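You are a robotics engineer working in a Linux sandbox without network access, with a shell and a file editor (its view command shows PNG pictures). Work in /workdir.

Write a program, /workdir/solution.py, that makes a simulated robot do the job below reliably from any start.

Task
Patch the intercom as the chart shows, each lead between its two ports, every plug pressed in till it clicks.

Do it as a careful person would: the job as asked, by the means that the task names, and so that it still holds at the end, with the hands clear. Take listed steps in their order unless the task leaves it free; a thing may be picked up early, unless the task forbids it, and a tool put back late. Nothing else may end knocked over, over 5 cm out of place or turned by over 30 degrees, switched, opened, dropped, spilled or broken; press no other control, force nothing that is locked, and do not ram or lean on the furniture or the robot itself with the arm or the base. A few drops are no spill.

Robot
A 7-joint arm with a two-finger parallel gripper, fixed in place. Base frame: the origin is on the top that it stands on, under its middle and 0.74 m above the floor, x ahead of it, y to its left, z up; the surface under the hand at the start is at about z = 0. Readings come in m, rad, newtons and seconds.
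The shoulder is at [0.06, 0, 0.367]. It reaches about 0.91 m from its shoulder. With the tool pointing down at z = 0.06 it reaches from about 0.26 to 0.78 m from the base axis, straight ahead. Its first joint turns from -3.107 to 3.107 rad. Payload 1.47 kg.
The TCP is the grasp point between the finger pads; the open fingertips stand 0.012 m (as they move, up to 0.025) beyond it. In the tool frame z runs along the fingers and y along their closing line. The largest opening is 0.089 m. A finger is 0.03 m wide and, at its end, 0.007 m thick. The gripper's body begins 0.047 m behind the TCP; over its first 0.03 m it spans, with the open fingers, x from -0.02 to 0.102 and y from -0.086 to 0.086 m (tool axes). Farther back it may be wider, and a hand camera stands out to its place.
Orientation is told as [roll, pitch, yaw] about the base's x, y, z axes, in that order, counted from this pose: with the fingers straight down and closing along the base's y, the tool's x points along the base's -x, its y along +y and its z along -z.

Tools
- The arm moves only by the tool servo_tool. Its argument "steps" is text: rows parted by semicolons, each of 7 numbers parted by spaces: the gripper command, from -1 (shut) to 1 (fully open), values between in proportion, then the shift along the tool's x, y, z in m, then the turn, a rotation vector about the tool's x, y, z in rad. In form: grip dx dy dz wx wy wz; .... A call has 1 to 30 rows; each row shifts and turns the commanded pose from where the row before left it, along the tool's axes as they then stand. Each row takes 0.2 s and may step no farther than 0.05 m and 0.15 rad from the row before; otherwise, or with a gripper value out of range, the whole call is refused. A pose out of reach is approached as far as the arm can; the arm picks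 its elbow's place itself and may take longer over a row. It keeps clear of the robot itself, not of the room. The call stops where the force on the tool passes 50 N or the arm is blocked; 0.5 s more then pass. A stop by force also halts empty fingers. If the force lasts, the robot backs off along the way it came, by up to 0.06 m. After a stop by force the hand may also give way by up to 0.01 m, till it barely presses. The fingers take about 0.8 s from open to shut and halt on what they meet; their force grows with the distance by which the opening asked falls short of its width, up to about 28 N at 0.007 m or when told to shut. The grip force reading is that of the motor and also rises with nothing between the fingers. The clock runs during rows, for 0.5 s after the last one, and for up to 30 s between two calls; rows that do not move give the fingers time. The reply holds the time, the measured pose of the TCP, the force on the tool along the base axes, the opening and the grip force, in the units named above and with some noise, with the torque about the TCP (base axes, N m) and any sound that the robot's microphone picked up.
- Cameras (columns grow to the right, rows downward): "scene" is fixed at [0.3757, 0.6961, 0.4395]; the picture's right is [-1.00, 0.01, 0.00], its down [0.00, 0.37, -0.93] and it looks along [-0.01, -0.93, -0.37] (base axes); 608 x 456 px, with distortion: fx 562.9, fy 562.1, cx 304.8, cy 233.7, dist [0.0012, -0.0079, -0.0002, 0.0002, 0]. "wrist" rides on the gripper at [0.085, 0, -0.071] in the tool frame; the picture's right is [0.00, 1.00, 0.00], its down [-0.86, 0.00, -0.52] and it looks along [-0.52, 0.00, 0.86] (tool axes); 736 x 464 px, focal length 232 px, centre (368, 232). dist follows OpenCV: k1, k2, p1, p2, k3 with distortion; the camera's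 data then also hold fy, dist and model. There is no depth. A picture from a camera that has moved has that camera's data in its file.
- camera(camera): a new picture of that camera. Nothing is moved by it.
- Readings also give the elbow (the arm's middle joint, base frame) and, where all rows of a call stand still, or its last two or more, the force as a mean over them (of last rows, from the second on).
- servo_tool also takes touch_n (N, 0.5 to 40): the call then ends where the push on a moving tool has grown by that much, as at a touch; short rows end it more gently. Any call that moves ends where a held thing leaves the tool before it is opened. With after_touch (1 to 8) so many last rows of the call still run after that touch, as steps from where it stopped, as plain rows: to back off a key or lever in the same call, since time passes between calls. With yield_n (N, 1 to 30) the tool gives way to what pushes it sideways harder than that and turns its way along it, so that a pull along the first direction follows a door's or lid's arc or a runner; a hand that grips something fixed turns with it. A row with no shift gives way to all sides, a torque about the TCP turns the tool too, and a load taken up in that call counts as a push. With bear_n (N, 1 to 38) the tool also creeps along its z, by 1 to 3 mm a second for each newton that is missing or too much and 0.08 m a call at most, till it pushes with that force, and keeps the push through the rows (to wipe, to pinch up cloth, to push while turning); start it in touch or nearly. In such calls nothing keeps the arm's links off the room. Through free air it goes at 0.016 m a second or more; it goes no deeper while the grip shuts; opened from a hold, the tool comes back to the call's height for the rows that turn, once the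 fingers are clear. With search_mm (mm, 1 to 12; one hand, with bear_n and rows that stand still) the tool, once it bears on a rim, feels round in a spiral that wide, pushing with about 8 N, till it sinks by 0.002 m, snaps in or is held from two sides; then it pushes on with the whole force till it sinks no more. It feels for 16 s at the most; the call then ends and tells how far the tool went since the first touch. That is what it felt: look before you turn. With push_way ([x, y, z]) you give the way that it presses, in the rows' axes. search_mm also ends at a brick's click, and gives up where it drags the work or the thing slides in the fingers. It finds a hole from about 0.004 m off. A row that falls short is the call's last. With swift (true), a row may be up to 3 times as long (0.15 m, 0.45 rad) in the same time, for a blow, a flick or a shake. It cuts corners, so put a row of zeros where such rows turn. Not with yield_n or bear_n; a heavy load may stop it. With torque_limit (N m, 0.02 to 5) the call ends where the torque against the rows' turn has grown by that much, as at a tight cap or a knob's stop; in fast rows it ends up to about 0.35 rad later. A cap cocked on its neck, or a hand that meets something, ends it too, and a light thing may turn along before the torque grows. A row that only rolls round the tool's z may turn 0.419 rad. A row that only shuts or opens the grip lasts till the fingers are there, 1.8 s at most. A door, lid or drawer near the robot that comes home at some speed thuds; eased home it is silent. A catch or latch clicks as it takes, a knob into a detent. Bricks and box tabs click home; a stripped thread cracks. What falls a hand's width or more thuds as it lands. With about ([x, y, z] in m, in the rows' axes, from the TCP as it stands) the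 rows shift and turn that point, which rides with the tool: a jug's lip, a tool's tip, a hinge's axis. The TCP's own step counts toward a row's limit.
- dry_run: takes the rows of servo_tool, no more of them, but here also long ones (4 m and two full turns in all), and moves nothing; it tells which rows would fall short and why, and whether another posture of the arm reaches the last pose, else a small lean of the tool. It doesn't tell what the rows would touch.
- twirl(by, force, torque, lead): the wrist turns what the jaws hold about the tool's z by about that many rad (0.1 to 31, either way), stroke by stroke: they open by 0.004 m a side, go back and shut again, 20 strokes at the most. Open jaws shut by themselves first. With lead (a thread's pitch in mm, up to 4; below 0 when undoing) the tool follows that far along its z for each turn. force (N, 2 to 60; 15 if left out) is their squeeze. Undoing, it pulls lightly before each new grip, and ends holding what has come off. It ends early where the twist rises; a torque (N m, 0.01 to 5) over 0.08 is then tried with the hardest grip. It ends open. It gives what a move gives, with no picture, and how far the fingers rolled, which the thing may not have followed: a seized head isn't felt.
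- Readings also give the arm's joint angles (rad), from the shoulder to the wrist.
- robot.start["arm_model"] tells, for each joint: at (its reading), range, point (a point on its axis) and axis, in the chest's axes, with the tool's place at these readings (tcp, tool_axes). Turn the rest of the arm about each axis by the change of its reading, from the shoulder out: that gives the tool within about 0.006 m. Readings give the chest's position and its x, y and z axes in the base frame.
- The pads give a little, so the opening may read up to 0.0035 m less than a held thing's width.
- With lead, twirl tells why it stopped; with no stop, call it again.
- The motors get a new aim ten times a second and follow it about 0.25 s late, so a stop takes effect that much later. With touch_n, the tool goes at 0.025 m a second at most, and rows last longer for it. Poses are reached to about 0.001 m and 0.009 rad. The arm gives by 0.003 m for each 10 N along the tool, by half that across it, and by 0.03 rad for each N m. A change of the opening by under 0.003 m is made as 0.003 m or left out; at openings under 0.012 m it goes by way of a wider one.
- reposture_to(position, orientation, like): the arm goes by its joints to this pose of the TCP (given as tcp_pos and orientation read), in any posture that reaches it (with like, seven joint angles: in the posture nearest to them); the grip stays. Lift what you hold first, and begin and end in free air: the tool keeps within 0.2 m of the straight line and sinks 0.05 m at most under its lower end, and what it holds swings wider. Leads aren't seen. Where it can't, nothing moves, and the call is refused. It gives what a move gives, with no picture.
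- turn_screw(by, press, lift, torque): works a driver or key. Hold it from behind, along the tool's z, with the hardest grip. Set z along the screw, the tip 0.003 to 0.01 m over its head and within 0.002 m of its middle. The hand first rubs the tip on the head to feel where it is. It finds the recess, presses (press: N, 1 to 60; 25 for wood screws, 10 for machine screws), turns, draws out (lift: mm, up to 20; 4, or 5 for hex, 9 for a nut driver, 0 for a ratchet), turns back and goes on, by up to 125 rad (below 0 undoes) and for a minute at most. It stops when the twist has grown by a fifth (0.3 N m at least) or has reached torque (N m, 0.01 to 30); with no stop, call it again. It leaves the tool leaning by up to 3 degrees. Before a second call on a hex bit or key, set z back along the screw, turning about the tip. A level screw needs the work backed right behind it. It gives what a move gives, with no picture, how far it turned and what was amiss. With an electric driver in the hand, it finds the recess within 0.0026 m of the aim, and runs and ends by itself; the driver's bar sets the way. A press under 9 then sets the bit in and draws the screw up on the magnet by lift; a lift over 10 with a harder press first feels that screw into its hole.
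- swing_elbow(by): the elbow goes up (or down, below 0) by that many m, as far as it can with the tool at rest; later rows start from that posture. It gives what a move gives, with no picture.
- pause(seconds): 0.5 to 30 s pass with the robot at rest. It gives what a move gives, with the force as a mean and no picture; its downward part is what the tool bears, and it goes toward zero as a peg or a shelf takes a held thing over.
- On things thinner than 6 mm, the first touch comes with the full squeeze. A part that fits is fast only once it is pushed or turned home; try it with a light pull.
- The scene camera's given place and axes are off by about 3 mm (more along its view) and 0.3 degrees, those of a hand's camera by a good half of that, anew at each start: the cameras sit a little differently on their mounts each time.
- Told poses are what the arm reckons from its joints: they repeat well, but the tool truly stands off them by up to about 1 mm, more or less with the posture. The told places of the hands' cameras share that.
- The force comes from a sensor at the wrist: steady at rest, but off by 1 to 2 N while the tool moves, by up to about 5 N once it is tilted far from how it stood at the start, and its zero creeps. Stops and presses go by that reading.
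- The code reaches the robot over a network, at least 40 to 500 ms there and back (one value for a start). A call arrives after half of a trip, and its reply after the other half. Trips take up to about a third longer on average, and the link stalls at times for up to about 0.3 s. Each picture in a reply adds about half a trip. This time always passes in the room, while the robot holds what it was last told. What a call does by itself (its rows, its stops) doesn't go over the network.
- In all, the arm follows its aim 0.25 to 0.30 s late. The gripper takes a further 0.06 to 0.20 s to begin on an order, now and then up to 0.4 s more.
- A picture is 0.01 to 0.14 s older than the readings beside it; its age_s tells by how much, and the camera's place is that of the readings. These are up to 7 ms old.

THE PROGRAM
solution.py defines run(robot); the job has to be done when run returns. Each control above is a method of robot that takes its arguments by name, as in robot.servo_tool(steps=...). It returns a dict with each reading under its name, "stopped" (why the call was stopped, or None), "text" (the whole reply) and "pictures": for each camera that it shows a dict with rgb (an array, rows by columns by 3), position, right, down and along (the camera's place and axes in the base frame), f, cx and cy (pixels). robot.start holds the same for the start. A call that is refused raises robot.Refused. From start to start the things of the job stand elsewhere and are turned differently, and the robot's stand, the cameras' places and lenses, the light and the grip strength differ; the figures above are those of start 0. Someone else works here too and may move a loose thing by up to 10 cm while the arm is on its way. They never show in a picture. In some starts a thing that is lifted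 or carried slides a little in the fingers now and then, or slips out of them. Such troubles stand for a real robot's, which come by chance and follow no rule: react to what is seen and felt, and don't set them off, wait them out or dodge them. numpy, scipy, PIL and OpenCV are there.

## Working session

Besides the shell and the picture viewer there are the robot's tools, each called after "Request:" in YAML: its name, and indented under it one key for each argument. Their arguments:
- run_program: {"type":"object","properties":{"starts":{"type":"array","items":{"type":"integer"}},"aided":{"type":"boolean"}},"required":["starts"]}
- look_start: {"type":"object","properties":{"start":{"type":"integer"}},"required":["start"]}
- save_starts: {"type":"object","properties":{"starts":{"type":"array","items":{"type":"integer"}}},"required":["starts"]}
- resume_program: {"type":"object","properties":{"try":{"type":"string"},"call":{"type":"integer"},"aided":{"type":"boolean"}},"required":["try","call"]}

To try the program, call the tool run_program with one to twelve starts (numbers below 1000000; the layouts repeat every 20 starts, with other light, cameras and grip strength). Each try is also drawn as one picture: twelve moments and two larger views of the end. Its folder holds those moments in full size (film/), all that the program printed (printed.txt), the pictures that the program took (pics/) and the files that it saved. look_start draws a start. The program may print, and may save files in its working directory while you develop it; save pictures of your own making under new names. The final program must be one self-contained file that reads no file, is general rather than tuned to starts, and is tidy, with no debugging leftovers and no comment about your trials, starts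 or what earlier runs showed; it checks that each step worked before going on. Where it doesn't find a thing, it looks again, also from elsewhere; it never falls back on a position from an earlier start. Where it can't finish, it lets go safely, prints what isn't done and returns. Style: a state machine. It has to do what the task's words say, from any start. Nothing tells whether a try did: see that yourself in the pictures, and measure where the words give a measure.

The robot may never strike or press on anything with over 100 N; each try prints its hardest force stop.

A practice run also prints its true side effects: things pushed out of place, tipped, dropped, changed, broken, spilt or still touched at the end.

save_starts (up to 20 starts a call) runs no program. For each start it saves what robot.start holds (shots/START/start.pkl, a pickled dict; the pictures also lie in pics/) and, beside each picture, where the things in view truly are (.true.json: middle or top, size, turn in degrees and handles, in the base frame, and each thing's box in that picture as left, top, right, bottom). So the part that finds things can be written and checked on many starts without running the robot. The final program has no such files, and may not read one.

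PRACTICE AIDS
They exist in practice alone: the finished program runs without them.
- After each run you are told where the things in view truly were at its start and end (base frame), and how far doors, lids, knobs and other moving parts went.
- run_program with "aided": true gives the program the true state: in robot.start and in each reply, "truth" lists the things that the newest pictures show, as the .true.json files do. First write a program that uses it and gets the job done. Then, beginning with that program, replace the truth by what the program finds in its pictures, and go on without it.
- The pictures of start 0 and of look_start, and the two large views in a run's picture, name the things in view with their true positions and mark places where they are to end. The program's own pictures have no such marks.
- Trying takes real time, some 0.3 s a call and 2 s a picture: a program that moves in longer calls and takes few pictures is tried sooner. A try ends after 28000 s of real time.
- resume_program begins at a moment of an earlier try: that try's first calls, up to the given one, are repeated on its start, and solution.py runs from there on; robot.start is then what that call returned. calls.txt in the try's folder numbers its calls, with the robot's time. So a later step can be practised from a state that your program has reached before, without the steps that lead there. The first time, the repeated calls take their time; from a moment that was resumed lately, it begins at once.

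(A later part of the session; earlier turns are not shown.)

```bash
cd /workdir; cat src/f_*.py src/g_*.py
```

```text
# ------------------------------------------------------------------------------------ plugs and cables

NOSE_LENGTH = 0.014
BODY_MIDDLE = -0.0125
BODY_HALF = np.array([0.008, 0.007, 0.0125])
CABLE_RADIUS = 0.0022
PIVOT_BEHIND, PIVOT_ABOVE = 0.019, 0.003


class Plug:
    """A plug's pose: the origin is where its nose leaves the body, z along the nose, x across the wide side."""

    def __init__(self, origin, axes):
        self.origin, self.axes, self.nose = origin, axes, axes[:, 2]
        self.middle, self.tip = origin + BODY_MIDDLE * self.nose, origin + NOSE_LENGTH * self.nose
        self.block = Block(origin - 0.0105 * self.nose, axes, [0.008, 0.007, 0.0245])

    def carried(self, position, axes):
        """The plug that is at this pose in a tool frame."""
        return Plug(position + axes @ self.origin, axes @ self.axes)


class Grip:
    """How a plug sits in the fingers: the point (x, z) of the tool about which it turns, its slant off the fingers,
    and whether the fingers span its wide side."""

    def __init__(self, pivot, slant, wide):
        self.pivot, self.slant, self.wide = np.asarray(pivot, float), slant, wide

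    def plug(self):
        """The plug in the tool frame."""
        back, side, nose = turn([0, self.slant, 0]).T
        origin = np.array([self.pivot[0], 0, self.pivot[1]]) + PIVOT_BEHIND * nose - PIVOT_ABOVE * back
        return Plug(origin, np.column_stack([side, -back, nose] if self.wide else [back, side, nose]))

    def at(self, slant):
        return Grip(self.pivot, slant, self.wide)

    def lip(self):
        """The edge of the nose's tip on the camera's side, in the tool frame."""
        return self.plug().tip + (0.004 if self.wide else 0.0058) * turn([0, self.slant, 0])[:, 0]

    def cloud(self):
        """The hand's points and margins together with the plug's."""
        points, margins = hand_cloud(0.016)
        return np.vstack([points, self.plug().block.corners()]), np.append(margins, np.zeros(8))


def nose_axes(yaw, rise, roll):
    """Axes of plugs whose noses head toward `yaw`; with no rise and no roll they lie on a wide face."""
    lying = np.array([[0, 0, 1.0], [1, 0, 0], [0, 1, 0]])
    return Rotation.from_euler("ZYX", np.column_stack([yaw, -rise, roll])).as_matrix() @ lying


class Patch:
    """The pixels of a view round a spot: their rays, how far they are of one colour, and what they count for."""

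    def __init__(self, view, colour, spot, cell, visible):
        sight = unit(spot - view.position)
        across = unit(np.cross(sight, view.axes[:, 0]))
        disc = grid(*[np.arange(-0.034, 0.0341, cell)] * 2)
        points = spot + disc[np.linalg.norm(disc, axis=1) < 0.034] @ np.array([across, np.cross(sight, across)])
        value, coloured = (view.sample(image, points[None])[0] for image in (view.colour[colour], view.coloured))
        weight = visible(view, points) * (1 - (coloured - value))
        kept = weight > 0.05
        self.camera, self.rays = view.position, unit(points[kept] - view.position).astype(np.float32)
        self.value, self.weight = value[kept], weight[kept].astype(np.float32)
        self.area, self.blur = (100 * cell) ** 2, float(max(cell, 2.0 * view.project(spot)[1] / view.f))

    def cover(self, middles, axes):
        """For each pose of a plug, how far its coloured parts and its bare nose cover each pixel."""
        offset = self.camera - (middles - BODY_MIDDLE * axes[:, :, 2])
        ways = axes.transpose(2, 0, 1)
        way, moment = ((rows.astype(np.float32) @ self.rays.T) for rows in (ways, np.cross(ways, offset)))
        (x, y, z), slope = np.abs(way), 1 / np.sqrt(1.0001 - way ** 2)

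        def part(width, height, back, front, rounding):
            middle, half = (back + front) / 2, (front - back) / 2 - rounding
            width, height = width - rounding, height - rounding
            gaps = (np.abs(moment[0] + middle * way[1]) - height * z - half * y,
                    np.abs(moment[1] - middle * way[0]) - width * z - half * x,
                    np.abs(moment[2]) - width * y - height * x)
            return ramp(rounding - np.maximum.reduce([gap * scale for gap, scale in zip(gaps, slope)]), self.blur)

        body = part(0.008, 0.007, -0.025, 0, 0.002)
        tail = np.maximum(part(0.0036, 0.0036, -0.035, -0.02, 0.0036), part(0.002, 0.002, -0.041, -0.02, 0.002))
        nose = part(0.0058, 0.004, 0, 0.014, 0.0005)
        nose = nose * np.where((offset * ways[2]).sum(1)[:, None] > 0, np.float32(1), 1 - body)
        return np.maximum(body, tail) * (1 - nose), nose

    def gain(self, middles, axes):
        """How much better a plug at each pose explains the pixels than none does, in square centimetres."""
        coloured, nose = self.cover(middles, axes)
        return (coloured @ (self.weight * (2 * self.value - 1)) - 0.5 * nose @ (self.weight * self.value)) * self.area

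    def misses(self, plug):
        return (self.cover(plug.middle[None], plug.axes[None])[0][0] - self.value) * np.sqrt(self.weight)

    def support(self, plug):
        """The area of the plug that is in sight, and the gain from it."""
        pose = plug.middle[None], plug.axes[None]
        return self.cover(*pose)[0][0] @ self.weight * self.area, self.gain(*pose)[0]


def refined(misses, start, steps):
    """Least squares from `start` over the values that have a step; the cost and the values."""
    moves = np.diag(steps)[np.flatnonzero(steps)]
    fit = least_squares(lambda change: misses(start + (change - 10) @ moves).astype(float), np.full(len(moves), 10.0),
                        diff_step=0.01, max_nfev=15)
    return fit.cost, start + (fit.x - 10) @ moves


def plug_spots(views, colour, site):
    """Points at which the views show something of this colour as thick as a plug, the likeliest first."""
    depths = [cv2.distanceTransform(np.uint8(view.colour[colour] * view.clear > 0.5), cv2.DIST_L2, 5) for view in views]
    lifts, trials, lows = np.arange(0.007, 0.09, 0.003), [], []
    for view, depth in zip(views, depths):
        pixels = np.argwhere((depth > 1.9) & (depth >= cv2.dilate(depth, np.ones((7, 7)))))[:, ::-1]
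        rays = unit(view.rays(pixels))
        reach = site.first_hit(view.position, rays)
        thick = depth[pixels[:, 1], pixels[:, 0]] / view.f * reach * (rays @ view.axes[:, 2])
        kept = (rays[:, 2] < -0.2) & (thick > 0.004)
        kept &= np.all([block.entry(view.position, rays) > reach for block in site.chart_blocks()[:1]], 0)
        along = reach[kept, None] + lifts / rays[kept, 2:]
        trials.append((view.position + along[..., None] * rays[kept, None]).reshape(-1, 3))
        lows.append(np.tile(lifts, kept.sum()))
    points, score = np.vstack(trials), -3.0 * np.concatenate(lows)
    if not len(points):
        return []
    for view, depth in zip(views, depths):
        own, any_colour, clear, thick = (view.pick(image, points) for image in (view.colour[colour], view.coloured, view.clear, depth))
        thick = thick * view.project(points)[1] / view.f
        known = clear * (1 - (any_colour - own)) * (1 - site.hidden(view.position, points, 0.008))
        score += known * (np.clip(thick / 0.003 - 1.1, -1.1, 1.2) - 2 * ramp(thick - 0.013, 0.004))
    for block in site.seated_blocks(colour):
        score[block.distance(points) < 0.006] = -1
    spots = []
    while len(spots) < 5 and score.max() > 0.15:
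        spots.append(points[np.argmax(score)])
        score[np.linalg.norm(points - spots[-1], axis=1) < 0.014] = -1
    return spots


def fit_plug(views, colour, spot, site, taken):
    """The plug round a spot whose outline suits the views best, or None; `taken` are blocks of other plugs."""
    outline = np.vstack([grid(*[(-h, h) for h in BODY_HALF]), grid((-.0058, .0058), (-.004, .004), [0.0265])])

    def visible(view, points):
        rays = unit(points - view.position)
        free = np.all([np.isinf(block.entry(view.position, rays)) for block in taken], 0)
        return view.pick(view.clear, points) * free * ~site.hidden(view.position, points, 0.012)

    def sunk(middles, axes):
        points = middles[:, None] + outline @ axes.transpose(0, 2, 1)
        height = np.minimum.reduce([points[..., 2]] + [box.distance(points) for box in site.boxes])
        return np.maximum(-height - 0.0005, 0)

    def score(rows):
        middles, axes = rows[:, :3], nose_axes(*rows[:, 3:].T)
        return sum(patch.gain(middles, axes) for patch in rough) - 150 * sunk(middles, axes).sum(1)

    def plug_at(row):
        axes = nose_axes(*row[3:, None])[0]
        return Plug(row[:3] - BODY_MIDDLE * axes[:, 2], axes)

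    def misses(row):
        plug = plug_at(row)
        return np.concatenate([patch.misses(plug) for patch in fine] + [3000 * sunk(plug.middle[None], plug.axes[None])[0]])

    rough = [Patch(view, colour, spot, 0.002, visible) for view in views]
    turns = grid(np.radians(np.arange(0, 360, 20)), np.radians([-70, -45, -20, 0, 25, 55]), np.radians([0, 45]))
    guess, gain = best_of(score, np.hstack([np.tile(spot, (len(turns), 1)), turns]), [.003, .003, .002, .2, .2, .3], 7, 150)
    if gain < 4:
        return None
    fine = [Patch(view, colour, guess[:3], 0.0009, visible) for view in views]
    fits = [refined(misses, guess + [0, 0, 0, 0, 0, roll], [.001, .001, .001, .05, .05, .1]) for roll in (0, np.pi / 2)]
    if abs(guess[4]) < 0.3 and guess[2] < 0.013:
        cost, row = refined(misses, np.array([*guess[:2], BODY_HALF[1], guess[3], 0, 0]), [.001, .001, 0, .05, 0, 0])
        fits.append((cost - 6 * len(views), row))
    plug = plug_at(min(fits, key=lambda fit: fit[0])[1])
    areas, gains = np.array([patch.support(plug) for patch in fine]).T
    plug.info = areas, gains
    return plug if (areas > 2.5).sum() >= 2 and gains.sum() > 0.62 * areas.sum() else None


def find_plugs(views, colour, site, near):
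    """The loose plugs of this colour that the views show round a point."""
    plugs, taken = [], site.seated_blocks(colour)
    for spot in plug_spots(views, colour, site):
        if len(taken) < 2 and np.linalg.norm(spot - near) < 0.08 and all(block.distance(spot) > 0.003 for block in taken):
            plug = fit_plug(views, colour, spot, site, taken)
            if plug:
                plugs.append(plug)
                taken.append(plug.block)
    return plugs


def fit_held(view, colour, grip):
    """The grip as a view of the held plug shows it, starting from the one expected; None if it shows none."""
    def plug_at(row):
        return Grip(row[:2], row[2], grip.wide).plug().carried(view.tcp, view.tool)

    def score(rows):
        plugs = [plug_at(row) for row in rows]
        gain = rough.gain(np.array([plug.middle for plug in plugs]), np.array([plug.axes for plug in plugs]))
        return gain - 0.01 * (((rows - expected) / leeway) ** 2).sum(1)

    def misses(row):
        return np.concatenate([fine.misses(plug_at(row)), (row - expected) / leeway])

    expected, leeway = np.array([*grip.pivot, grip.slant]), np.array([.0015, .0015, .1])
    rough, fine = (Patch(view, colour, plug_at(expected).middle, cell, lambda *_: 1) for cell in (0.0015, 0.0006))
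    _, row = refined(misses, best_of(score, expected, 2 * leeway, 6, 100)[0], [.001, .001, .05])
    if abs(row[2] - grip.slant) < 0.3:
        _, row = refined(misses, np.array([*row[:2], grip.slant]), [.001, .001, 0])
    area, gain = fine.support(plug_at(row))
    found = Grip(row[:2], row[2], grip.wide)
    found.info = area, gain
    return found if area > 2.5 and gain > 0.35 * area else None


def shift_seen(views, colour, plug, site, ways):
    """How far along the given ways the views show the plug from where it should be; None if it is not there."""
    def visible(view, points):
        return view.pick(view.clear, points) * ~site.hidden(view.position, points, 0.012)

    def moved(amounts):
        return Plug(plug.origin + amounts @ ways, plug.axes)

    patches = [Patch(view, colour, plug.middle, 0.0009, visible) for view in views]
    _, amounts = refined(lambda row: np.concatenate([patch.misses(moved(row)) for patch in patches] + [row / 0.003]),
                         np.zeros(len(ways)), [0.001] * len(ways))
    area, gain = np.sum([patch.support(moved(amounts)) for patch in patches], 0)
    return amounts if gain >= 0.4 * area else None


def clutter(views, site, around, reach, top):
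    """By colour, the points round a place that the views agree to be part of a lead."""
    steps = np.arange(-reach, reach, 0.003)
    points = around * [1, 1, 0] + grid(steps, steps, np.arange(0.002, top, 0.003))
    for view in views:
        empty = view.pick(view.clear * (cv2.dilate(view.coloured, np.ones((3, 3))) < 0.45), points) > 0
        empty[empty] = ~site.hidden(view.position, points[empty], 0.002)
        points = points[~empty]
    points = points[np.all([block.distance(points) > 0 for block in site.opaque()], 0) &
                    np.all([block.distance(points) > 0.008 for block in site.chart_blocks()[:1]], 0)]
    seen = [view.pick(view.clear, points) * ~site.hidden(view.position, points, 0.002) for view in views]
    votes = np.array([sum(known * (view.pick(cv2.dilate(view.colour[name], np.ones((3, 3))), points) > 0.45)
                          for view, known in zip(views, seen)) for name in COLOURS])
    enough = votes.max(0) >= np.maximum(2, sum(seen) - 1)
    return {name: points[enough & (votes.argmax(0) == index)] for index, name in enumerate(COLOURS)}


def busy(views, site, points, width):
    """How much of any lead shows round each point in the latest view that sees it; one half where none does."""
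    found = np.full(len(points), 0.5)
    for view in views:
        distance = cv2.distanceTransform(np.uint8(view.coloured < 0.5), cv2.DIST_L2, 3)
        seen = (view.pick(view.clear, points) > 0) & ~site.hidden(view.position, points, 0.004)
        apart = view.pick(distance, points) * view.project(points)[1] / view.f
        found[seen] = np.clip(1 - apart / width, 0, 1)[seen]
    return found


# -------------------------------------------------------------------------------------------- plans

GRIP_PIVOT = (-0.010, 0.017)
SEATED_GAP = 0.0015
TETHER = 0.27
UPRIGHT_SLANTS = (0.04, 0.1, 0.16, 0.22, 0.28, 0.34)
WALL_BITE = 0.009


class Grasp:
    """A way to take hold: the tool's pose, the opening on the way there and, for a plug, the grip to expect."""

    def __init__(self, position, axes, opening, grip=None, plug=None):
        self.pose, self.opening, self.grip, self.plug = (position, axes), opening, grip, plug
        self.near = position - 0.035 * axes[:, 2], axes
        self.hover = self.near[0] + 0.03 * UP, axes


def feasible(site, grasps, spare=0.06):
    """Whether the hand can come down to each grasp and rise from it again."""
    positions, tools = (np.array(part) for part in zip(*(grasp.pose for grasp in grasps)))
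    good = np.ones(len(grasps), bool)
    for opening in {grasp.opening for grasp in grasps}:
        for back, up in ((0, 0), (0.015, 0), (0.035, 0), (0.035, 0.03), (0.035, 0.08), (0, 0.04), (0, 0.09)):
            rows = np.flatnonzero(good & [grasp.opening == opening for grasp in grasps])
            if len(rows):
                good[rows] = site.clearance(positions[rows] - back * tools[rows, :, 2] + up * UP, tools[rows], hand_cloud(opening)) >= 0
    for back, up in ((0, 0), (0.035, 0.03), (0.035, 0.09)):
        if good.any():
            good[good] = site.reachable(positions[good] - back * tools[good, :, 2] + up * UP, tools[good], spare)[0]
    return good


def in_the_way(grasp, own, others):
    """How many points of the leads would be under a finger or caught between the two."""
    count = 0
    for points, free in ((own, 0.007), (others, 0)):
        x, y, z = ((points - grasp.pose[0]) @ grasp.pose[1]).T
        count += np.sum((np.abs(x) < FINGER_HALF_WIDTH + 0.001) & (z < FINGER_REACH + 0.001) & (z > -0.04)
                        & (np.abs(y) < grasp.opening / 2 + 0.008) & (np.abs(y) >= free))
    return count


def split(found, colour, plug=None):
    """The points of a lead, without those of the plug, and the points of all other leads."""
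    others = np.vstack([points for name, points in found.items() if name != colour])
    if plug is None:
        return found[colour], others
    return found[colour][plug.block.distance(found[colour]) > 0.005], others[plug.block.distance(others) > 0.001]


def slanted_grasp(plug, face, slant, opening, skew=0.0):
    """The grasp from behind a plug with the camera over one of its four faces; the fingers square up a skew."""
    back = plug.axes[:, 1 - face % 2] * (1 if face < 2 else -1)
    grip, axes = Grip(GRIP_PIVOT, slant, face % 2 == 0), tool_axes(turn(skew * back) @ plug.nose, back, slant)
    position = plug.middle - axes @ grip.plug().middle
    tips = position + grid((-FINGER_HALF_WIDTH, FINGER_HALF_WIDTH), (-opening / 2 - 0.007, opening / 2 + 0.007), [FINGER_REACH]) @ axes.T
    return Grasp(position + np.clip(0.0005 - tips[:, 2].min(), 0, 0.004) * UP, axes, opening, grip, plug)


def plug_grasps(site, plug, own, others):
    """Grasps after which the plug can be stood up, each with its cost."""
    slants = [0.55, 0.7, 0.85, 1.0, 1.13] + [0.04, 0.2] * bool(plug.nose[2] < -0.9)
    options = []
    for face, slant, (opening, skew) in itertools.product(range(4), slants, ((0.03, 0), (0.024, 0), (0.03, -0.17), (0.03, 0.17))):
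        grasp = slanted_grasp(plug, face, slant, opening, skew)
        sideways, down = abs(grasp.pose[1][2, 1]), -grasp.pose[1][2, 2]
        if down > 0.45 and sideways < 0.75:
            options.append((abs(slant - 0.75) + 4 * max(slant - 0.9, 0) + sideways + 0.3 * (face % 2) + 0.25 * (opening < 0.03)
                            + 2 * abs(skew) + 0.12 * in_the_way(grasp, own, others), grasp))
    return list(itertools.compress(options, feasible(site, [grasp for _, grasp in options]))) if options else []


def pinches(site, point, along, depth, openings):
    """Grasps from above across something long, with the fingertips `depth` under a point of it if there is room."""
    ground = max([0] + [box.height for box in site.boxes if box.distance(point * [1, 1, 0] + box.height * UP) < 0.004])
    for yaw, lean, opening in itertools.product(bearing(along) + np.array([0, np.pi]), (0, -0.3, 0.3, -0.55, 0.55), openings):
        axes = pointing_down(yaw, lean)
        corner = axes @ [np.sign(lean) * (FINGER_HALF_WIDTH - 0.005), 0, FINGER_REACH]
        low = max(point[2] - depth, ground + 0.0006) + 0.005 * abs(np.sin(lean))
        yield Grasp(np.array([*point[:2], low]) - corner, axes, opening)


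def shifting_grasps(site, colour, plug, found):
    """Grasps on a plug, or else on its cable, that serve to move it; each with its cost."""
    own, others = split(found, colour, plug)
    options = []
    if plug is not None and abs(plug.nose[2]) < 0.9:
        for grasp in pinches(site, plug.middle, plug.nose, 0.006, (0.03, 0.024)):
            grasp.plug = plug
            options.append((0.25 * (grasp.opening < 0.03), grasp))
    cable = own[np.all([block.distance(own) > 0.05 for block in site.seated_blocks(colour)] + [own[:, 2] > 0], 0)]
    for point in cable[np.unique(np.round(cable / 0.012), axis=0, return_index=True)[1]]:
        piece = own[np.linalg.norm(own - point, axis=1) < 0.011]
        spread, ways = np.linalg.eigh(np.cov(piece.T)) if len(piece) > 5 else (np.ones(3), np.eye(3))
        if spread[2] > 2.5 * spread[1] and abs(ways[2, 2]) < 0.7:
            apart = np.linalg.norm(point - plug.origin + 0.05 * plug.nose) if plug else 0
            options += [(1 + 12 * apart, grasp) for grasp in pinches(site, piece.mean(0), ways[:, 2], 0.007, [0.018])]
    options = sorted([(cost + 1 + grasp.pose[1][2, 2] + 0.12 * in_the_way(grasp, own, others), grasp) for cost, grasp in options],
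                     key=lambda option: option[0])[:200]
    return list(itertools.compress(options, feasible(site, [grasp for _, grasp in options]))) if options else []


def resting_places(site, views, start, nose, port, anchor):
    """Plugs as they could lie on open table and be easy to grasp, the nearest to the present pose first."""
    polar = grid(np.arange(0.2, 0.6, 0.04), np.arange(-2.0, 2.0, 0.1))
    spots = site.chain.foot + polar[:, :1] * np.array([heading(angle) for angle in polar[:, 1]]) + BODY_HALF[1] * UP
    solid = site.boxes + STAND + site.chart_blocks() + [Block(site.between_boxes(), site.boxes[0].axes, [0.1, 0.135, 1])]
    kept = np.all([block.distance(spots * [1, 1, 0] + min(block.middle[2], 0.1) * UP) > 0.055 for block in solid], 0)
    kept &= np.linalg.norm(spots - (port if anchor is None else anchor), axis=1) < (0.45 if anchor is None else TETHER)
    spots, options = spots[kept], []
    for spot, crowded in zip(spots, busy(views, site, spots, 0.04)):
        natural = nose if anchor is None else spot - anchor
        for yaw in np.radians(np.arange(0, 360, 30)):
            options.append((np.linalg.norm(spot - start) + 0.5 * np.linalg.norm(spot - port) + 0.15 * crowded
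                            + 0.07 * abs(wrap(yaw - bearing(natural))), spot, yaw))
    options.sort(key=lambda option: option[0])
    for first in range(0, min(len(options), 600), 30):
        chunk = options[first:first + 30]
        plugs = [Plug(spot - BODY_MIDDLE * axes[:, 2], axes) for _, spot, yaw in chunk
                 for axes in nose_axes(yaw + np.array([0, -0.4, 0.4]), np.zeros(3), np.zeros(3))]
        good = feasible(site, [slanted_grasp(plug, 0, 0.85, 0.03) for plug in plugs], 0.15).reshape(-1, 3).all(1)
        yield from itertools.compress(plugs[::3], good)


def seated_plug(site, key):
    box = site.boxes[key[0]]
    return Plug(box.ports[key[1]] + SEATED_GAP * UP, np.column_stack([box.axes[:, 1], box.axes[:, 0], -UP]))


def seating_pose(site, key, grip, yaw):
    """The tool's pose at which the held plug is home in a port."""
    axes = pointing_down(yaw, grip.slant)
    return seated_plug(site, key).origin - axes @ grip.plug().origin, axes


def seatings(site, key, grip, slants=UPRIGHT_SLANTS):
    """The (slant, yaw) at which the hand can bring a plug home in a port, the most upright first."""
    yaws = site.boxes[key[0]].pose[2] + np.array([0, np.pi]) + (0 if grip.wide else np.pi / 2)
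    options = list(itertools.product(slants, yaws))
    positions, tools = (np.array(part) for part in zip(*(seating_pose(site, key, grip.at(slant), yaw) for slant, yaw in options)))
    good = np.all([site.clearance(positions + up * UP, tools, hand_cloud(0.024)) >= 0 for up in (0, 0.03, 0.07)], 0)
    for up in (-0.006, 0.04, 0.12):
        good &= site.reachable(positions + up * UP, tools, 0.03)[0]
    return list(itertools.compress(options, good))


def hindrances(site, key):
    """The ports whose plugs would leave the hand no way to this one."""
    grip, before, found = Grip(GRIP_PIVOT, 0, True), site.seated, set()
    for other in itertools.product([1 - key[0]], range(max(key[1] - 1, 0), min(key[1] + 2, 5))):
        site.seated = {other: None}
        if len(seatings(site, key, grip)) < 2:
            found.add(other)
    site.seated = before
    return found


class Pivot:
    """A place on a box's wall against which the hand turns the plug in its fingers."""

    def __init__(self, spot, inward, lean):
        self.spot, self.inward, self.axes = spot, inward, pointing_down(bearing(inward), lean)

    def pose(self, grip, press):
        """The tool's pose with the nose's lip `press` beyond the wall."""
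        return self.spot + press * self.inward - self.axes @ grip.lip(), self.axes

    def slant_felt(self, grip, position, axes):
        """The plug's slant, if its lip touches the wall with the tool at this pose."""
        slants = np.linspace(-0.4, 1.4, 91)
        beyond = [(position + axes @ grip.at(slant).lip() - self.spot) @ self.inward for slant in slants]
        return float(np.interp(0, beyond, slants))


def pivots(site, views, grip, goal, start, port, anchor):
    """Places at which the plug can be turned to the goal slant, the handiest first."""
    options = []
    for box in site.boxes:
        for axis, side, lean in itertools.product((0, 1), (-1, 1), {0, max(goal - 0.04, 0)}):
            outward, reach = side * box.axes[:, axis], box.half[1 - axis] - 0.013
            for along in np.linspace(-reach, reach, 2 * int(reach / 0.015) + 1):
                spot = box.middle + box.half[axis] * outward + along * box.axes[:, 1 - axis] + (box.half[2] - WALL_BITE) * UP
                inner = axis == 0 and outward @ (site.between_boxes() - box.middle) > 0
                options.append((0.25 * inner + 0.08 * (axis == 0) + np.linalg.norm(spot - port) + np.linalg.norm(spot - start[0])
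                                + 0.03 * abs(wrap(bearing(-outward) - yaw_of(start[1]))) - 0.1 * lean, Pivot(spot, -outward, lean)))
    if anchor is not None:
        options = [option for option in options if np.linalg.norm(option[1].spot - anchor) < TETHER - 0.03]
    edges = np.array([place.spot + (WALL_BITE + 0.001) * UP for _, place in options])
    order = np.argsort([cost for cost, _ in options] + 0.25 * busy(views, site, edges, 0.02))
    for chunk in np.array_split(order, 1 + len(order) // 15):
        places = [options[index][1] for index in chunk]
        tools, good = np.array([place.axes for place in places]), np.ones(len(places), bool)
        for slant, press, up in ((grip.slant, -0.01, 0), (grip.slant, -0.01, 0.05), (grip.slant, -0.01, 0.11),
                                 ((grip.slant + goal) / 2, 0.003, 0), (goal, 0.004, 0), (goal, -0.008, 0.05)):
            positions = np.array([place.pose(grip.at(slant), press)[0] for place in places]) + up * UP
            good &= site.clearance(positions, tools, grip.at(slant).cloud() if press < 0 else hand_cloud(0.016)) >= 0
            good &= site.reachable(positions, tools, 0.06)[0]
        yield from itertools.compress(places, good)
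```

```bash
cd /workdir; cat src/h_*.py src/i_*.py
```

```text
# ---------------------------------------------------------------------------------- moving and looking

LOOKING_OPENING = 0.03
SNAG_FORCE = 7


class Pilot:
    """Takes the hand about the site and takes pictures there."""

    def __init__(self, robot):
        self.arm = Arm(robot)
        self.site = Site(self.arm.chain)
        self.mount, self.white = np.zeros(6), None
        self.views = collections.deque(maxlen=8)

    def picture(self):
        view = self.arm.picture()
        view.remount(self.mount)
        if self.white is not None:
            view.sort_colours(self.white)
            self.views.append(view)
        return view

    def straighten(self):
        """Brings the elbow back on top, where it has wandered and the hand has room to sway."""
        arm, site = self.arm, self.site
        if max(abs(arm.angles[2]), abs(arm.angles[4]) / 2) < 0.3:
            return
        good, angles = site.reachable(arm.aim[0][None], arm.aim[1][None], 0.01)
        positions, tools = arm.chain.forward(np.linspace(arm.angles, angles[0], 9))[:2]
        if good[0] and site.clearance(positions, tools, hand_cloud(LOOKING_OPENING), airborne=True).min() > -0.005:
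            arm.reposture(*arm.aim)

    def travel(self, goal, cloud=None, **options):
        """Takes the hand to a pose; `cloud` is its shape with what it holds. True if it got there."""
        arm, empty = self.arm, cloud is None
        for _ in range(2):
            way = self.site.route(arm.aim, goal, hand_cloud(LOOKING_OPENING) if empty else cloud, arm.angles[6])
            if way is None:
                return False
            arrived = arm.follow(way, **options)
            if empty:
                self.straighten()
            if arrived or arm.felt_something():
                return arrived
        return False

    def climb(self, height):
        """Straight up to a height, giving up at a snag."""
        rise = height - self.arm.aim[0][2]
        return rise < 0.002 or self.arm.shift(rise * UP, touch_n=SNAG_FORCE)

    def look(self, target, distance, half_size, **wishes):
        """A picture of a target from the best place that the hand gets to, or None."""
        for goal in itertools.islice(self.site.viewpoints(target, distance, half_size, self.arm.aim, **wishes), 12):
            if self.travel(goal):
                return self.picture()
        return None

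    def look_round(self, target, count, earlier=()):
        """Close pictures of a target from different sides."""
        views = []
        for _ in range(count):
            view = self.look(target, 0.22, 0.035, earlier=[view.position for view in [*earlier, *views]])
            views += [view] * (view is not None)
        return views

    def overview(self, bearings):
        """Pictures of the table from high up all round the robot."""
        arm = self.arm
        arm.shift(max(0.37 - arm.aim[0][2], 0) * UP)
        for angle in np.radians(sorted(bearings, reverse=bool(arm.position[1] > 0))):
            if arm.reposture(arm.chain.foot + 0.40 * heading(angle) + 0.36 * UP, pointing_down(angle, -0.35)):
                yield self.picture()


# ------------------------------------------------------------------------------------------- the job

class State(enum.Enum):
    FIND_BOXES = enum.auto()
    MEASURE_BOXES = enum.auto()
    READ_CHART = enum.auto()
    CHOOSE = enum.auto()
    FIND_PLUG = enum.auto()
    GRASP = enum.auto()
    MOVE_LEAD = enum.auto()
    STAND_UP = enum.auto()
    BRING = enum.auto()
    PRESS = enum.auto()
    SWEEP = enum.auto()
    RELEASE = enum.auto()
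    PUT_DOWN = enum.auto()
    INSPECT = enum.auto()
    DONE = enum.auto()


class Job(Pilot):
    """The state machine: each state is the method of its name, and returns the next state."""

    PATIENCE = 12

    def __init__(self, robot):
        super().__init__(robot)
        self.visits = collections.Counter()
        self.survey = []
        self.wiring = {}
        self.hindrances = {}
        self.last_seen = {}
        self.attempts = collections.Counter()
        self.tried = collections.defaultdict(list)
        self.colour = self.port = self.grasps = self.grip = self.yaw = self.obstruction = None
        self.rounds = collections.Counter()

    def work(self):
        state = State.FIND_BOXES
        while state is not State.DONE:
            self.visits[state] += 1
            state = getattr(self, state.name.lower())()

    def open_ports(self):
        return {key: colour for key, colour in self.wiring.items() if key not in self.site.seated}

    def port_point(self, key=None):
        box, index = key or self.port
        return self.site.boxes[box].ports[index]

    def anchor(self):
        """Where the present lead's other end is plugged in, if it is."""
        return next((self.port_point(key) for key, colour in self.site.seated.items() if colour == self.colour), None)

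    def holding(self):
        return self.arm.opening > 0.0115

    # ---- getting to know the site

    def find_boxes(self):
        rings = ((-66, -22, 22, 66), (-88, -44, 0, 44, 88), (-55, -11, 33, 77))
        if self.visits[State.FIND_BOXES] > len(rings):
            return State.DONE
        self.survey += self.overview(rings[self.visits[State.FIND_BOXES] - 1])
        boxes = find_boxes(self.survey) if self.survey else None
        if boxes is None:
            return State.FIND_BOXES
        lid = boxes[0].point(grid([0.012, 0.02], np.linspace(-0.12, 0.12, 20), [0.015]))
        self.white = np.median(np.vstack([view.sample(view.rgb, lid[None])[0][view.pick(view.clear, lid) > 0] for view in self.survey]), 0)
        for view in self.survey:
            view.sort_colours(self.white)
        chart = find_chart(self.survey, boxes[1])
        if chart is None:
            return State.FIND_BOXES
        self.site.boxes, self.site.chart = boxes, chart
        self.arm.jaws(LOOKING_OPENING)
        return State.MEASURE_BOXES

    def measure_boxes(self):
        site, side = self.site, np.sign(self.arm.position[1]) or 1
        middle, facing = site.between_boxes() + 0.04 * UP, site.boxes[0].pose[2]
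        views = [self.look(middle, 0.23, 0.09, yaw=facing + side * angle, toward=UP) for angle in (1.57, 0, -1.57, -2.9)]
        views = [view for view in views if view is not None]
        result = survey_boxes(views, site.boxes) if len(views) > 1 else None
        self.survey += views
        if result is None:
            return State.FIND_BOXES
        site.boxes, self.mount = result
        for view in self.survey:
            view.remount(self.mount)
        self.hindrances = {key: hindrances(site, key) for key in itertools.product((0, 1), range(5))}
        return State.READ_CHART

    def read_chart(self):
        site, visit = self.site, self.visits[State.READ_CHART]
        if visit > 1:
            left = (0.03, 0.15, -0.09, 0.03)[visit % 4]
            target = placed(site.chart[None], [on_chart(left, 0.11)])[0, 0]
            view = self.look(target, 0.3, 0.1, yaw=site.chart[2] + (2.6, -2.6, 1.57, -1.57)[visit % 4],
                             toward=unit(UP - 0.7 * heading(site.chart[2])))
            self.survey += [view] * (view is not None)
        chart = find_chart(self.survey, site.boxes[1])
        wiring = None if chart is None else read_chart(self.survey, chart, site.boxes)
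        if wiring is None:
            return State.READ_CHART if visit < 9 else State.DONE
        site.chart = chart
        self.wiring = {(box, port): colour for colour, ports in wiring.items() for box, port in enumerate(ports)}
        for colour in wiring:
            self.last_seen[colour] = plug_spots(self.survey, colour, site)[:1]
        self.views.extend(self.survey[:4])
        self.survey = []
        return State.CHOOSE

    # ---- getting hold of a plug

    def choose(self):
        """Takes the port to fill next: a begun lead first, and each lead first at the end nearer to it."""
        left = self.open_ports()

        def cost(key):
            colour = left[key]
            way = [spot - self.port_point(key) for spot in self.last_seen[colour]] or [np.ones(3)]
            return (10 * any(key in self.hindrances[other] for other in left if self.attempts[left[other]] < self.PATIENCE)
                    + 0.7 * self.attempts[colour] - 2 * (colour in self.site.seated.values())
                    + abs(way[0] @ self.site.boxes[0].axes[:, 1]) + 0.3 * np.linalg.norm(way[0]))

        choices = [key for key, colour in left.items() if self.attempts[colour] < self.PATIENCE]
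        if not choices:
            return State.INSPECT
        self.port = min(choices, key=cost)
        self.colour = left[self.port]
        self.attempts[self.colour] += 1
        self.rounds.clear()
        return State.FIND_PLUG

    def likely_spots(self):
        """Places where the lead's loose plugs may be, from ever wider looks."""
        site, colour, anchor = self.site, self.colour, self.anchor()
        middle, row = site.between_boxes(), site.boxes[0].axes[:, 1]
        for spot in self.last_seen[colour]:
            view = self.look(spot, 0.3, 0.08)
            yield from plug_spots([view], colour, site)[:2] if view else []
        for target in (middle + 0.2 * row, middle, middle - 0.2 * row) if anchor is not None else ():
            view = self.look(target, 0.33, 0.12)
            yield from plug_spots([view], colour, site)[:2] if view else []
        for view in self.overview((-80, -40, 0, 40, 80)):
            yield from plug_spots([view], colour, site)[:2]

    def find_plug(self):
        site, colour, anchor = self.site, self.colour, self.anchor()
        visited, plugs, views = [], [], []
        for spot in self.likely_spots():
            if all(np.linalg.norm(spot - earlier) > 0.04 for earlier in visited) and (anchor is None or np.linalg.norm(spot - anchor) < 0.45):
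                visited.append(spot)
                views = [self.views[-1]]
                for count in (2, 2):
                    views += self.look_round(spot, count, views[1:])
                    plugs = find_plugs(views, colour, site, spot)
                    if plugs or not any(np.linalg.norm(other - spot) < 0.08 for other in plug_spots(views, colour, site)):
                        break
                if plugs:
                    break
        self.last_seen[colour] = [plug.middle for plug in plugs[:1]] or visited[:1]
        if not plugs:
            return State.CHOOSE
        found = clutter(views, site, np.mean([plug.middle for plug in plugs], 0), 0.1, 0.1)

        def worth(options):
            return sorted([(cost + sum(np.linalg.norm(grasp.pose[0] - earlier) < 0.008 for earlier in self.tried[colour]), grasp)
                           for cost, grasp in options], key=lambda option: option[0])

        direct = worth([option for plug in plugs for option in plug_grasps(site, plug, *split(found, colour, plug))])
        if direct and direct[0][0] < 1.8:
            self.grasps = [grasp for cost, grasp in direct if cost < direct[0][0] + 0.8]
            return State.GRASP
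        shifting = worth([option for plug in plugs for option in shifting_grasps(site, colour, plug, found)])
        self.grasps = [grasp for _, grasp in shifting]
        return State.MOVE_LEAD if shifting else State.CHOOSE

    def take(self):
        """Shuts the fingers by the first of the planned grasps that the hand gets to; that grasp, or None."""
        arm = self.arm
        grasp = next((grasp for grasp in self.grasps[:12] if self.travel(grasp.hover)), None)
        if grasp is None:
            return None
        if grasp.plug is not None:
            across = np.linalg.svd(unit(grasp.plug.middle - arm.position - arm.axes @ [0.085, 0, -0.071])[None])[2][1:]
            shift = shift_seen([self.picture()], self.colour, grasp.plug, self.site, across)
            if shift is None or np.linalg.norm(shift) > 0.004:
                return None
        self.tried[self.colour].append(grasp.pose[0])
        arm.set_jaws(grasp.opening)
        arm.follow([grasp.near, grasp.pose], step=0.004, touch_n=5)
        if np.linalg.norm(arm.position - grasp.pose[0]) < 0.0025:
            arm.jaws(0)
            if (0.0125 < arm.opening < 0.0175) if grasp.plug is not None else (0.001 < arm.opening < 0.0065):
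                return grasp
            arm.jaws(grasp.opening)
        arm.follow([grasp.near, grasp.hover], touch_n=SNAG_FORCE)
        arm.jaws(LOOKING_OPENING)
        return None

    def grasp(self):
        grasp = self.take()
        if grasp is None:
            return State.CHOOSE
        self.grip = Grip(grasp.grip.pivot, grasp.grip.slant, self.arm.opening > 0.015)
        return State.STAND_UP

    def move_lead(self):
        """Takes a plug that cannot be grasped as it lies, or its cable, to open table."""
        grasp = self.take()
        if grasp is None:
            return State.CHOOSE
        arm = self.arm
        if grasp.plug is not None:
            self.lay(Plug((grasp.plug.origin - arm.position) @ arm.axes, arm.axes.T @ grasp.plug.axes))
        else:
            self.lay(Plug(np.array([0, 0, FINGER_REACH]), arm.axes.T @ nose_axes(*np.array([[yaw_of(arm.axes)], [0], [0]]))[0]))
        return State.CHOOSE

    def lay(self, held):
        """Lays down what the fingers hold, given as a plug in the tool frame, and lets go of it."""
        arm, site = self.arm, self.site
        now = held.carried(arm.position, arm.axes)
        cloud = np.vstack([hand_cloud(0.016)[0], held.block.corners()]), np.append(hand_cloud(0.016)[1], np.zeros(8))
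        shape = np.vstack([cloud[0][cloud[1] <= 0.002]])
        for place in itertools.islice(resting_places(site, self.views, now.middle, now.nose, self.port_point(), self.anchor()), 40):
            forward = np.sign(held.nose[0]) if abs(held.nose[0]) > 0.3 else 1
            axes = pointing_down(bearing(forward * place.nose), forward * np.clip(np.arccos(held.nose[2]) - np.pi / 2, -0.7, 0.5))
            position = (place.middle - axes @ held.middle) * [1, 1, 0] - (shape @ axes[2]).min() * UP
            down = Grasp(position + 0.001 * UP, axes, LOOKING_OPENING)
            if feasible(site, [down])[0] and site.route(arm.aim, (position + 0.02 * UP, axes), cloud, arm.angles[6]):
                self.travel((position + 0.02 * UP, axes), cloud, touch_n=SNAG_FORCE)
                break
        if arm.opening > 0.001:
            lowest = (arm.aim[0] + shape @ arm.aim[1].T)[:, 2].min()
            drops = np.arange(0.002, lowest, 0.002)
            free = site.clearance(arm.aim[0] - drops[:, None] * UP, np.tile(arm.aim[1], (len(drops), 1, 1)), cloud) >= 0
            arm.shift(-0.002 * np.argmin(np.append(free, False)) * UP, step=0.004, touch_n=3)
        self.last_seen[self.colour] = [held.carried(arm.position, arm.axes).middle]
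        self.let_go(0.024)

    def let_go(self, opening):
        self.arm.jaws(opening)
        self.climb(self.arm.aim[0][2] + 0.07)
        self.arm.jaws(LOOKING_OPENING)

    # ---- with a plug in the fingers

    def check_grip(self):
        """Looks at the held plug and takes over what is seen if it has slid; false if it is gone."""
        seen = fit_held(self.picture(), self.colour, self.grip) if self.holding() else None
        self.views.pop() if self.holding() else None
        if seen is not None and np.linalg.norm(seen.plug().tip - self.grip.plug().tip) > 0.002:
            self.grip = seen
        return seen is not None

    def stand_up(self):
        """Turns the plug upright in the fingers by pushing its nose against a wall of a box."""
        arm, site = self.arm, self.site
        self.rounds[State.STAND_UP] += 1
        options = seatings(site, self.port, self.grip)
        if not options or self.rounds[State.STAND_UP] > 4:
            return State.PUT_DOWN
        goal = options[0][0]
        if self.grip.slant < goal + 0.06:
            return State.BRING
        for place in itertools.islice(pivots(site, self.views, self.grip, goal, arm.aim, self.port_point(), self.anchor()), 20):
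            hover = place.pose(self.grip, -0.01)[0] + 0.03 * UP, place.axes
            if site.route(arm.aim, hover, self.grip.cloud(), arm.angles[6]):
                break
        else:
            return State.PUT_DOWN
        if not self.travel(hover, self.grip.cloud(), touch_n=SNAG_FORCE) or not self.check_grip():
            return State.PUT_DOWN
        if not arm.follow([place.pose(self.grip, -0.008)], step=0.005, touch_n=4):
            return State.PUT_DOWN
        aim = goal
        arc = np.linspace(self.grip.slant, goal + 0.08, 8)
        arm.follow([place.pose(self.grip.at(slant), 0.004 / max(np.cos(slant), 0.5)) for slant in arc], step=0.003)
        for _ in range(4):
            slant = place.slant_felt(self.grip, arm.position, arm.axes)
            if slant < goal + 0.025 or -arm.force @ place.inward > 25:
                break
            arm.shift(np.clip(0.033 * (slant - goal), 0.001, 0.004) * place.inward, step=0.002)
        touching = -arm.force @ place.inward > 2
        self.grip = self.grip.at(place.slant_felt(self.grip, arm.position, arm.axes))
        away = arm.position - 0.008 * place.inward
        arm.follow([(away, place.axes), (away, place.axes), (away + 0.025 * UP, place.axes)])
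        if not self.holding() or not touching:
            return State.PUT_DOWN
        return State.BRING if self.grip.slant < goal + 0.1 else State.STAND_UP

    def bring(self):
        """Carries the upright plug to just over its port, and looks at both."""
        arm, site = self.arm, self.site
        self.rounds[State.BRING] += 1
        slants = self.grip.slant + np.array([0, 0.04, -0.04, 0.08, -0.08])
        options = sorted(seatings(site, self.port, self.grip, slants),
                         key=lambda option: 5 * abs(option[0] - self.grip.slant) + 0.1 * abs(wrap(option[1] - yaw_of(arm.axes))))
        for slant, yaw in options if self.rounds[State.BRING] <= 6 else []:
            axes = pointing_down(yaw, slant)
            hover = self.port_point() + 0.025 * UP - axes @ self.grip.plug().tip, axes
            if site.route(arm.aim, hover, self.grip.cloud(), arm.angles[6]):
                before = self.grip
                if not self.travel(hover, self.grip.cloud(), touch_n=SNAG_FORCE) or not self.check_grip():
                    break
                return State.PRESS if abs(self.grip.slant - before.slant) < 0.1 else State.STAND_UP
        return State.PUT_DOWN

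    def press(self):
        arm = self.arm
        self.rounds[State.PRESS] += 1
        axes = arm.aim[1]
        mouth = self.port_point() - axes @ self.grip.plug().tip
        arm.follow([(mouth + 0.008 * UP, axes)], step=0.005, touch_n=4) and arm.follow([(mouth - 0.014 * UP, axes)], step=0.002, touch_n=4)
        height = arm.position[2] - mouth[2]
        clicked = False
        if height < 0.003:
            clicked = arm.bear(25, search_mm=4)
        if clicked and arm.position[2] - mouth[2] < -0.008:
            return State.RELEASE
        arm.follow([(mouth + 0.025 * UP, axes)], step=0.005, touch_n=15)
        if not self.holding() or self.rounds[State.PRESS] >= 4:
            return State.PUT_DOWN
        return State.BRING

    def release(self):
        self.site.seated[self.port] = self.colour
        self.attempts[self.colour] = 0
        self.tried.pop(self.colour, None)
        way = [spot - self.port_point() for spot in self.last_seen[self.colour]]
        self.last_seen[self.colour] = [(self.port_point() + 0.2 * unit(step)) * [1, 1, 0] for step in way]
        self.let_go(0.024)
        return State.CHOOSE

    def put_down(self):
        if self.holding():
            self.lay(self.grip.plug())
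        else:
            self.last_seen[self.colour] = [self.arm.position * [1, 1, 0]]
            self.let_go(LOOKING_OPENING)
        return State.CHOOSE

    # ---- at the end

    def inspect(self):
        site = self.site
        middle, facing = site.between_boxes() + 0.06 * UP, site.boxes[0].pose[2]
        views = [self.look(middle, 0.25, 0.1, yaw=facing + angle) for angle in (1.57, 0, -1.57)]
        return State.DONE


def run(robot):
    job = Job(robot)
    job.work()
    for (box, port), colour in job.open_ports().items():
        print(f"Not done: the {colour} lead is not in port {port + 1} (from the left) of the {job.site.boxes[box].name} box.")
    if not job.wiring:
        print("Not done: the boxes or the chart could not be made out, so nothing was patched.")
```

```bash
cd /workdir; cat dev/dbg.py dev/common.py dev/lg.py dev/t_cl.py; nproc; free -g
```

```text
# ---- dev hooks
import pickle,time,traceback
np.set_printoptions(precision=3,suppress=True,linewidth=200)
LOG=open('log.txt','w',buffering=1)
G={'n':0,'truth':[],'calls':0,'state':''}
def log(*a): print(*a,file=LOG)
def tplugs(col):
    out=[]
    for t in G['truth'] or []:
        if t['name']==col+' plug':
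            y=np.radians(t['yaw']-90); ti=np.radians(t['tilt']); n=np.sin(ti)*heading(y)-np.cos(ti)*UP
            out.append((np.array(t['centre'])+0.0105*n,n))
    return out
class Spy:
    def __init__(s,r): s.r=r; s.start=r.start; s.Refused=r.Refused
    def __getattr__(s,name):
        def f(**k):
            G['calls']+=1
            try: r=getattr(s.r,name)(**k)
            except s.r.Refused as e: log('      REFUSED',name,str(e)[:200]); raise
            if name=='camera': G['pic']=r; G['truth']=r.get('truth')
            elif name!='dry_run':
                o={a:b for a,b in k.items() if a in('touch_n','bear_n','search_mm')}
                log(f"      #{G['calls']} {name[:6]} t{r['time']:.0f} n{k.get('steps','').count(';')+1}",o or '',np.array(r['tcp_pos']),'F',np.round(r['wrist_force'],1),'w',r['gripper_width'],'J3',round(r['joint angles'][2],1),'J7',round(r['joint angles'][6],1),(r['stopped'] or '')[:110],r.get('heard') or '')
                if r.get('heard'): G.setdefault('heard',[]).append(str(r['heard'])[:5])
            return r
        return f
_pic=Pilot.picture
def pic(self):
    v=_pic(self); r=G['pic']; d=dict(r['pictures']['wrist']); d['read']={k:x for k,x in self.arm.reply.items() if k not in('pictures','truth')}
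    d.update(truth=r.get('truth'),mount=self.mount,white=self.white,boxes=[b.pose for b in self.site.boxes],chart=self.site.chart,seated=dict(self.site.seated),colour=self.colour)
    name=f"{G['n']:03d}_{G['state']}_{self.colour}"; pickle.dump(d,open(name+'.pkl','wb')); G['n']+=1; log('      pic',name); return v
Pilot.picture=pic
_fp=find_plugs
def find_plugs(views,colour,site,near):
    P=_fp(views,colour,site,near); T=tplugs(colour)
    if not P: log('   no plug near',near,'truth',[(o.round(3),n.round(2)) for o,n in T])
    for p in P:
        e=''
        if T: o,n=min(T,key=lambda t:np.linalg.norm(t[0]-p.origin)); e=f"err {((p.origin-o)*1000).round(1)} {np.degrees(np.arccos(np.clip(n@p.nose,-1,1))):.0f}deg"
        log('   plug',p.middle,'nose',p.nose.round(2),'x.up',round(p.axes[2,0],2),e,np.round(p.info[0],1),np.round(p.info[1],1))
    return P
_fp_held=fit_held
def fit_held(view,colour,grip):
    g=_fp_held(view,colour,grip); T=tplugs(colour); e=''
    if T:
        o,n=min(T,key=lambda t:np.linalg.norm(t[0]-view.tcp)); o=(o-view.tcp)@view.tool; n=n@view.tool
        e=f"true pv {((o-.019*n+.003*np.array([n[2],0,-n[0]]))*1000).round(1)} sl {np.arctan2(n[0],n[2]):.2f} tiperr exp {((grip.plug().tip-o-.014*n)*1000).round(1)} seen {None if g is None else ((g.plug().tip-o-.014*n)*1000).round(1)}"
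    log('   held exp',(grip.pivot*1000).round(1),round(grip.slant,2),'seen',None if g is None else ((g.pivot*1000).round(1),round(g.slant,2),np.round(g.info,1)),e); return g
_ss=shift_seen
def shift_seen(*a):
    r=_ss(*a); log('   shift',None if r is None else (r*1000).round(1)); return r
_pg=plug_grasps
def plug_grasps(*a):
    r=_pg(*a); b=sorted(r,key=lambda o:o[0])[:2]; log('   grasps',len(r),[(round(float(c),2),g.grip.slant,g.opening,g.grip.wide) for c,g in b]); return r
_sg=shifting_grasps
def shifting_grasps(*a):
    r=_sg(*a); b=sorted(r,key=lambda o:o[0])[:2]; log('   shifting',len(r),[(round(float(c),2),g.plug is not None) for c,g in b]); return r
_rt=Site.route
def rt(self,start,goal,*a,**k):
    r=_rt(self,start,goal,*a,**k)
    if r is None: log('      no route',start[0],goal[0],round(float(yaw_of(goal[1])),2))
    return r
Site.route=rt
SHORT=dict(FIND_BOXES='B',MEASURE_BOXES='M',READ_CHART='C',CHOOSE='',FIND_PLUG='f',GRASP='g',MOVE_LEAD='m',STAND_UP='s',BRING='b',PRESS='p',SWEEP='w',RELEASE='R',PUT_DOWN='d',INSPECT='I')
def work(self):
    state=State.FIND_BOXES; trace=''; t0=time.time()
    if RESUME is not None:
        d=pickle.loads(bytes.fromhex(RESUME)); state=State[d.pop('state')]; s=d.pop('site'); self.arm.grip=d.pop('jaw')
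        self.site.boxes=[Box(p,n) for p,n in zip(s[0],('room','exchange'))]; self.site.chart,self.site.seated=s[1:]
        g=d.pop('grip'); self.grip=g and Grip(*g); self.__dict__.update(d)
    try:
      while state is not State.DONE:
        self.visits[state]+=1; G['state']=state.name.lower()
        log(f"== {state.name} {self.colour} {self.port} call {G['calls']} t {self.arm.reply['time']:.0f} real {time.time()-t0:.0f}")
        d={k:getattr(self,k) for k in('mount','white','wiring','hindrances','last_seen','attempts','colour','port')}
        d.update(state=state.name,jaw=self.arm.grip,site=([b.pose for b in self.site.boxes],self.site.chart,dict(self.site.seated)),grip=self.grip and (self.grip.pivot,self.grip.slant,self.grip.wide))
        pickle.dump(d,open(f"state_{G['calls']:04d}.st",'wb'))
        if state is State.FIND_PLUG: trace+=' '+self.colour[0].upper()+str(self.port[0])+':'
        trace+=SHORT.get(state.name,'?')
        if time.time()-t0>LIMIT or len(self.site.seated)>=STOP_AT and state is State.CHOOSE and STOP_AT<10: break
        state=getattr(self,state.name.lower())()
    except Exception: print(traceback.format_exc()[-900:])
    print(trace,'| seated',len(self.site.seated),f"t {self.arm.reply['time']:.0f} real {time.time()-t0:.0f}",collections.Counter(G.get('heard',[])))
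Job.work=work
_run=run
def run(robot): Job(Spy(robot)).work()
import sys,pickle,time,glob,os
exec(''.join(open(f).read() for f in sorted(glob.glob('/workdir/src/[a-y]_*.py'))))
np.set_printoptions(precision=3,suppress=True,linewidth=200)
def loadv(f):
    p=pickle.load(open(f,'rb')); r=p['read']
    v=View(p,np.array(r['tcp_pos']),Rotation.from_euler('xyz',r['orientation']).as_matrix()@TOOL_AT_ZERO,r['gripper_width']); v.truth=p['truth']; return v
S12=(0,1,2,3,4,5,8,9,10,13,17,19)
PAINT={'red':(255,0,0),'orange':(255,128,0),'yellow':(255,255,0),'green':(0,255,0),'blue':(0,80,255)}
def paint(v): return np.clip(sum(v.colour[k][...,None]*np.array(c) for k,c in PAINT.items())+0.2*v.grey[...,None],0,255).astype(np.uint8)
def bright(im): return cv2.convertScaleAbs(im,alpha=min(2.2,235/np.percentile(im,97)))
def sheet(ims,cols,f='/workdir/dev/v.png'):
    H=max(i.shape[0] for i in ims);W=max(i.shape[1] for i in ims); o=np.zeros((-(-len(ims)//cols)*H,cols*W,3),np.uint8)
    for i,im in enumerate(ims): o[i//cols*H:i//cols*H+im.shape[0],i%cols*W:i%cols*W+im.shape[1]]=im
    cv2.imwrite(f,o[...,::-1])
def loadfull(f):
    p=pickle.load(open(f,'rb')); v=loadv(f); v.remount(p['mount'])
    if p['white'] is not None: v.sort_colours(p['white'])
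    v.raw=p; return v
def true_plugs(truth,col):
    out=[]
    for t in truth or []:
        if t['name']==col+' plug':
            y=np.radians(t['yaw']-90); ti=np.radians(t['tilt']); n=np.sin(ti)*heading(y)-np.cos(ti)*UP
            out.append((np.array(t['centre'])+0.0105*n,n))
    return out
def crop(v,X,H=40,S=5,img=None):
    c=v.project(X)[0]; M=np.array([[S,0,-(c[0]-H)*S],[0,S,-(c[1]-H)*S]])
    im=cv2.warpAffine(v.rgb if img is None else img,M,(2*H*S,2*H*S),flags=cv2.INTER_CUBIC)
    return (bright(im) if img is None else im),lambda P:((v.project(P)[0]-c+H)*S)
def hull(im,uv,col): cv2.polylines(im,[cv2.convexHull((uv*16).astype(np.int32))],True,col,1,cv2.LINE_AA,4)
def site_of(v):
    s=Site(None); s.boxes=[Box(p,n) for p,n in zip(v.raw['boxes'],('room','exchange'))]; s.chart=v.raw['chart']; s.seated=v.raw.get('seated',{}); return s
def draw_plug(im,pr,p,col=(255,255,255)):
    hull(im,pr(p.origin+grid((-.008,.008),(-.007,.007),(-.025,0))@p.axes.T),col); hull(im,pr(p.origin+grid((-.00585,.00585),(-.004,.004),(.014,0))@p.axes.T),(0,255,255))
def pics(run,*ns): return [loadfull(glob.glob(f'/workdir/runs/{run}/{n:03d}_*.pkl')[0]) for n in ns]
def full_site(run,v):
    s=site_of(v); n=int(run.split('start')[1])%20; s.chain=Chain(pickle.load(open(f'/workdir/shots/{n}/start.pkl','rb'))); return s
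def dots(im,uv,col):
    for u in uv: cv2.circle(im,tuple(np.round(u).astype(int).tolist()),1,col,-1)
import sys,re,glob
# lg.py run from_call to_call [v]
d=glob.glob(f'/workdir/runs/{sys.argv[1]}')[0]; a=int(sys.argv[2]) if len(sys.argv)>2 else 0; b=int(sys.argv[3]) if len(sys.argv)>3 else 1e9; v=len(sys.argv)>4
call=0; out=''; nr=0; pics=[]
for l in open(d+'/log.txt'):
    l=l.rstrip(); m=re.search(r'#(\d+) ',l) or re.search(r' call (\d+)',l)
    if m: call=int(m.group(1))
    if not a<=call<=b: continue
    l=re.sub(r'np\.float\d\d|array|, dtype=float32','',l); l=re.sub(r'\s+',' ',l).replace('[ ','[').replace(' ]',']')
    l=l.replace('the force on the tool changed by as much as was asked','TOUCH').replace('stopped in row','row').replace('it sank and bears again, or is held from two sides','SANK').replace("'touch_n': ",'T').replace('servo_ ','')
    l=re.sub(r'; the? ?c?o?m?m?.*?( snap| thud| click|$)',r'\1',l)
    if 'no route' in l: nr+=1; last=l; continue
    if nr: print('  ',last,'x',nr); nr=0
    if l.startswith(' pic'): 
        pics.append(l[5:8]); continue
    if l.startswith('== CHOOSE'): continue
    if l.startswith(' #') and not v and not ('row' in l or 'thud' in l): continue
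    print((('['+','.join(pics)+']') if pics else '')+l[:230]); pics=[]
from common import *
run=sys.argv[1]; V=pics(run,*map(int,sys.argv[2:])); col=V[0].raw['colour']; site=full_site(run,V[0])
sp=plug_spots(V,col,site); P=find_plugs(V,col,site,sp[0]); m=np.mean([p.middle for p in P],0) if P else sp[0]
t=time.time(); F=clutter(V,site,m,.1,.1); print(time.time()-t,{k:len(x) for k,x in F.items()},[v.position-m for v in V])
ims=[]
for v in V:
    im,pr=crop(v,m,120,2)
    for p in P: draw_plug(im,pr,p)
    ims.append(im)
for ax in (0,1):
    im=np.zeros((480,480,3),np.uint8)
    for k,x in F.items(): dots(im,(x-m)[:,[1,0] if ax==0 else [0,2]]*[-2300,-2300]+240,PAINT[k])
    for p in P: hull(im,(p.block.corners()-m)[:,[1,0] if ax==0 else [0,2]]*[-2300,-2300]+240,(255,255,255))
    ims.append(im)
sheet(ims,3)
2
               total        used        free      shared  buff/cache   available
Mem:               3           0           3           0           0           3
Swap:              0           0           0
```

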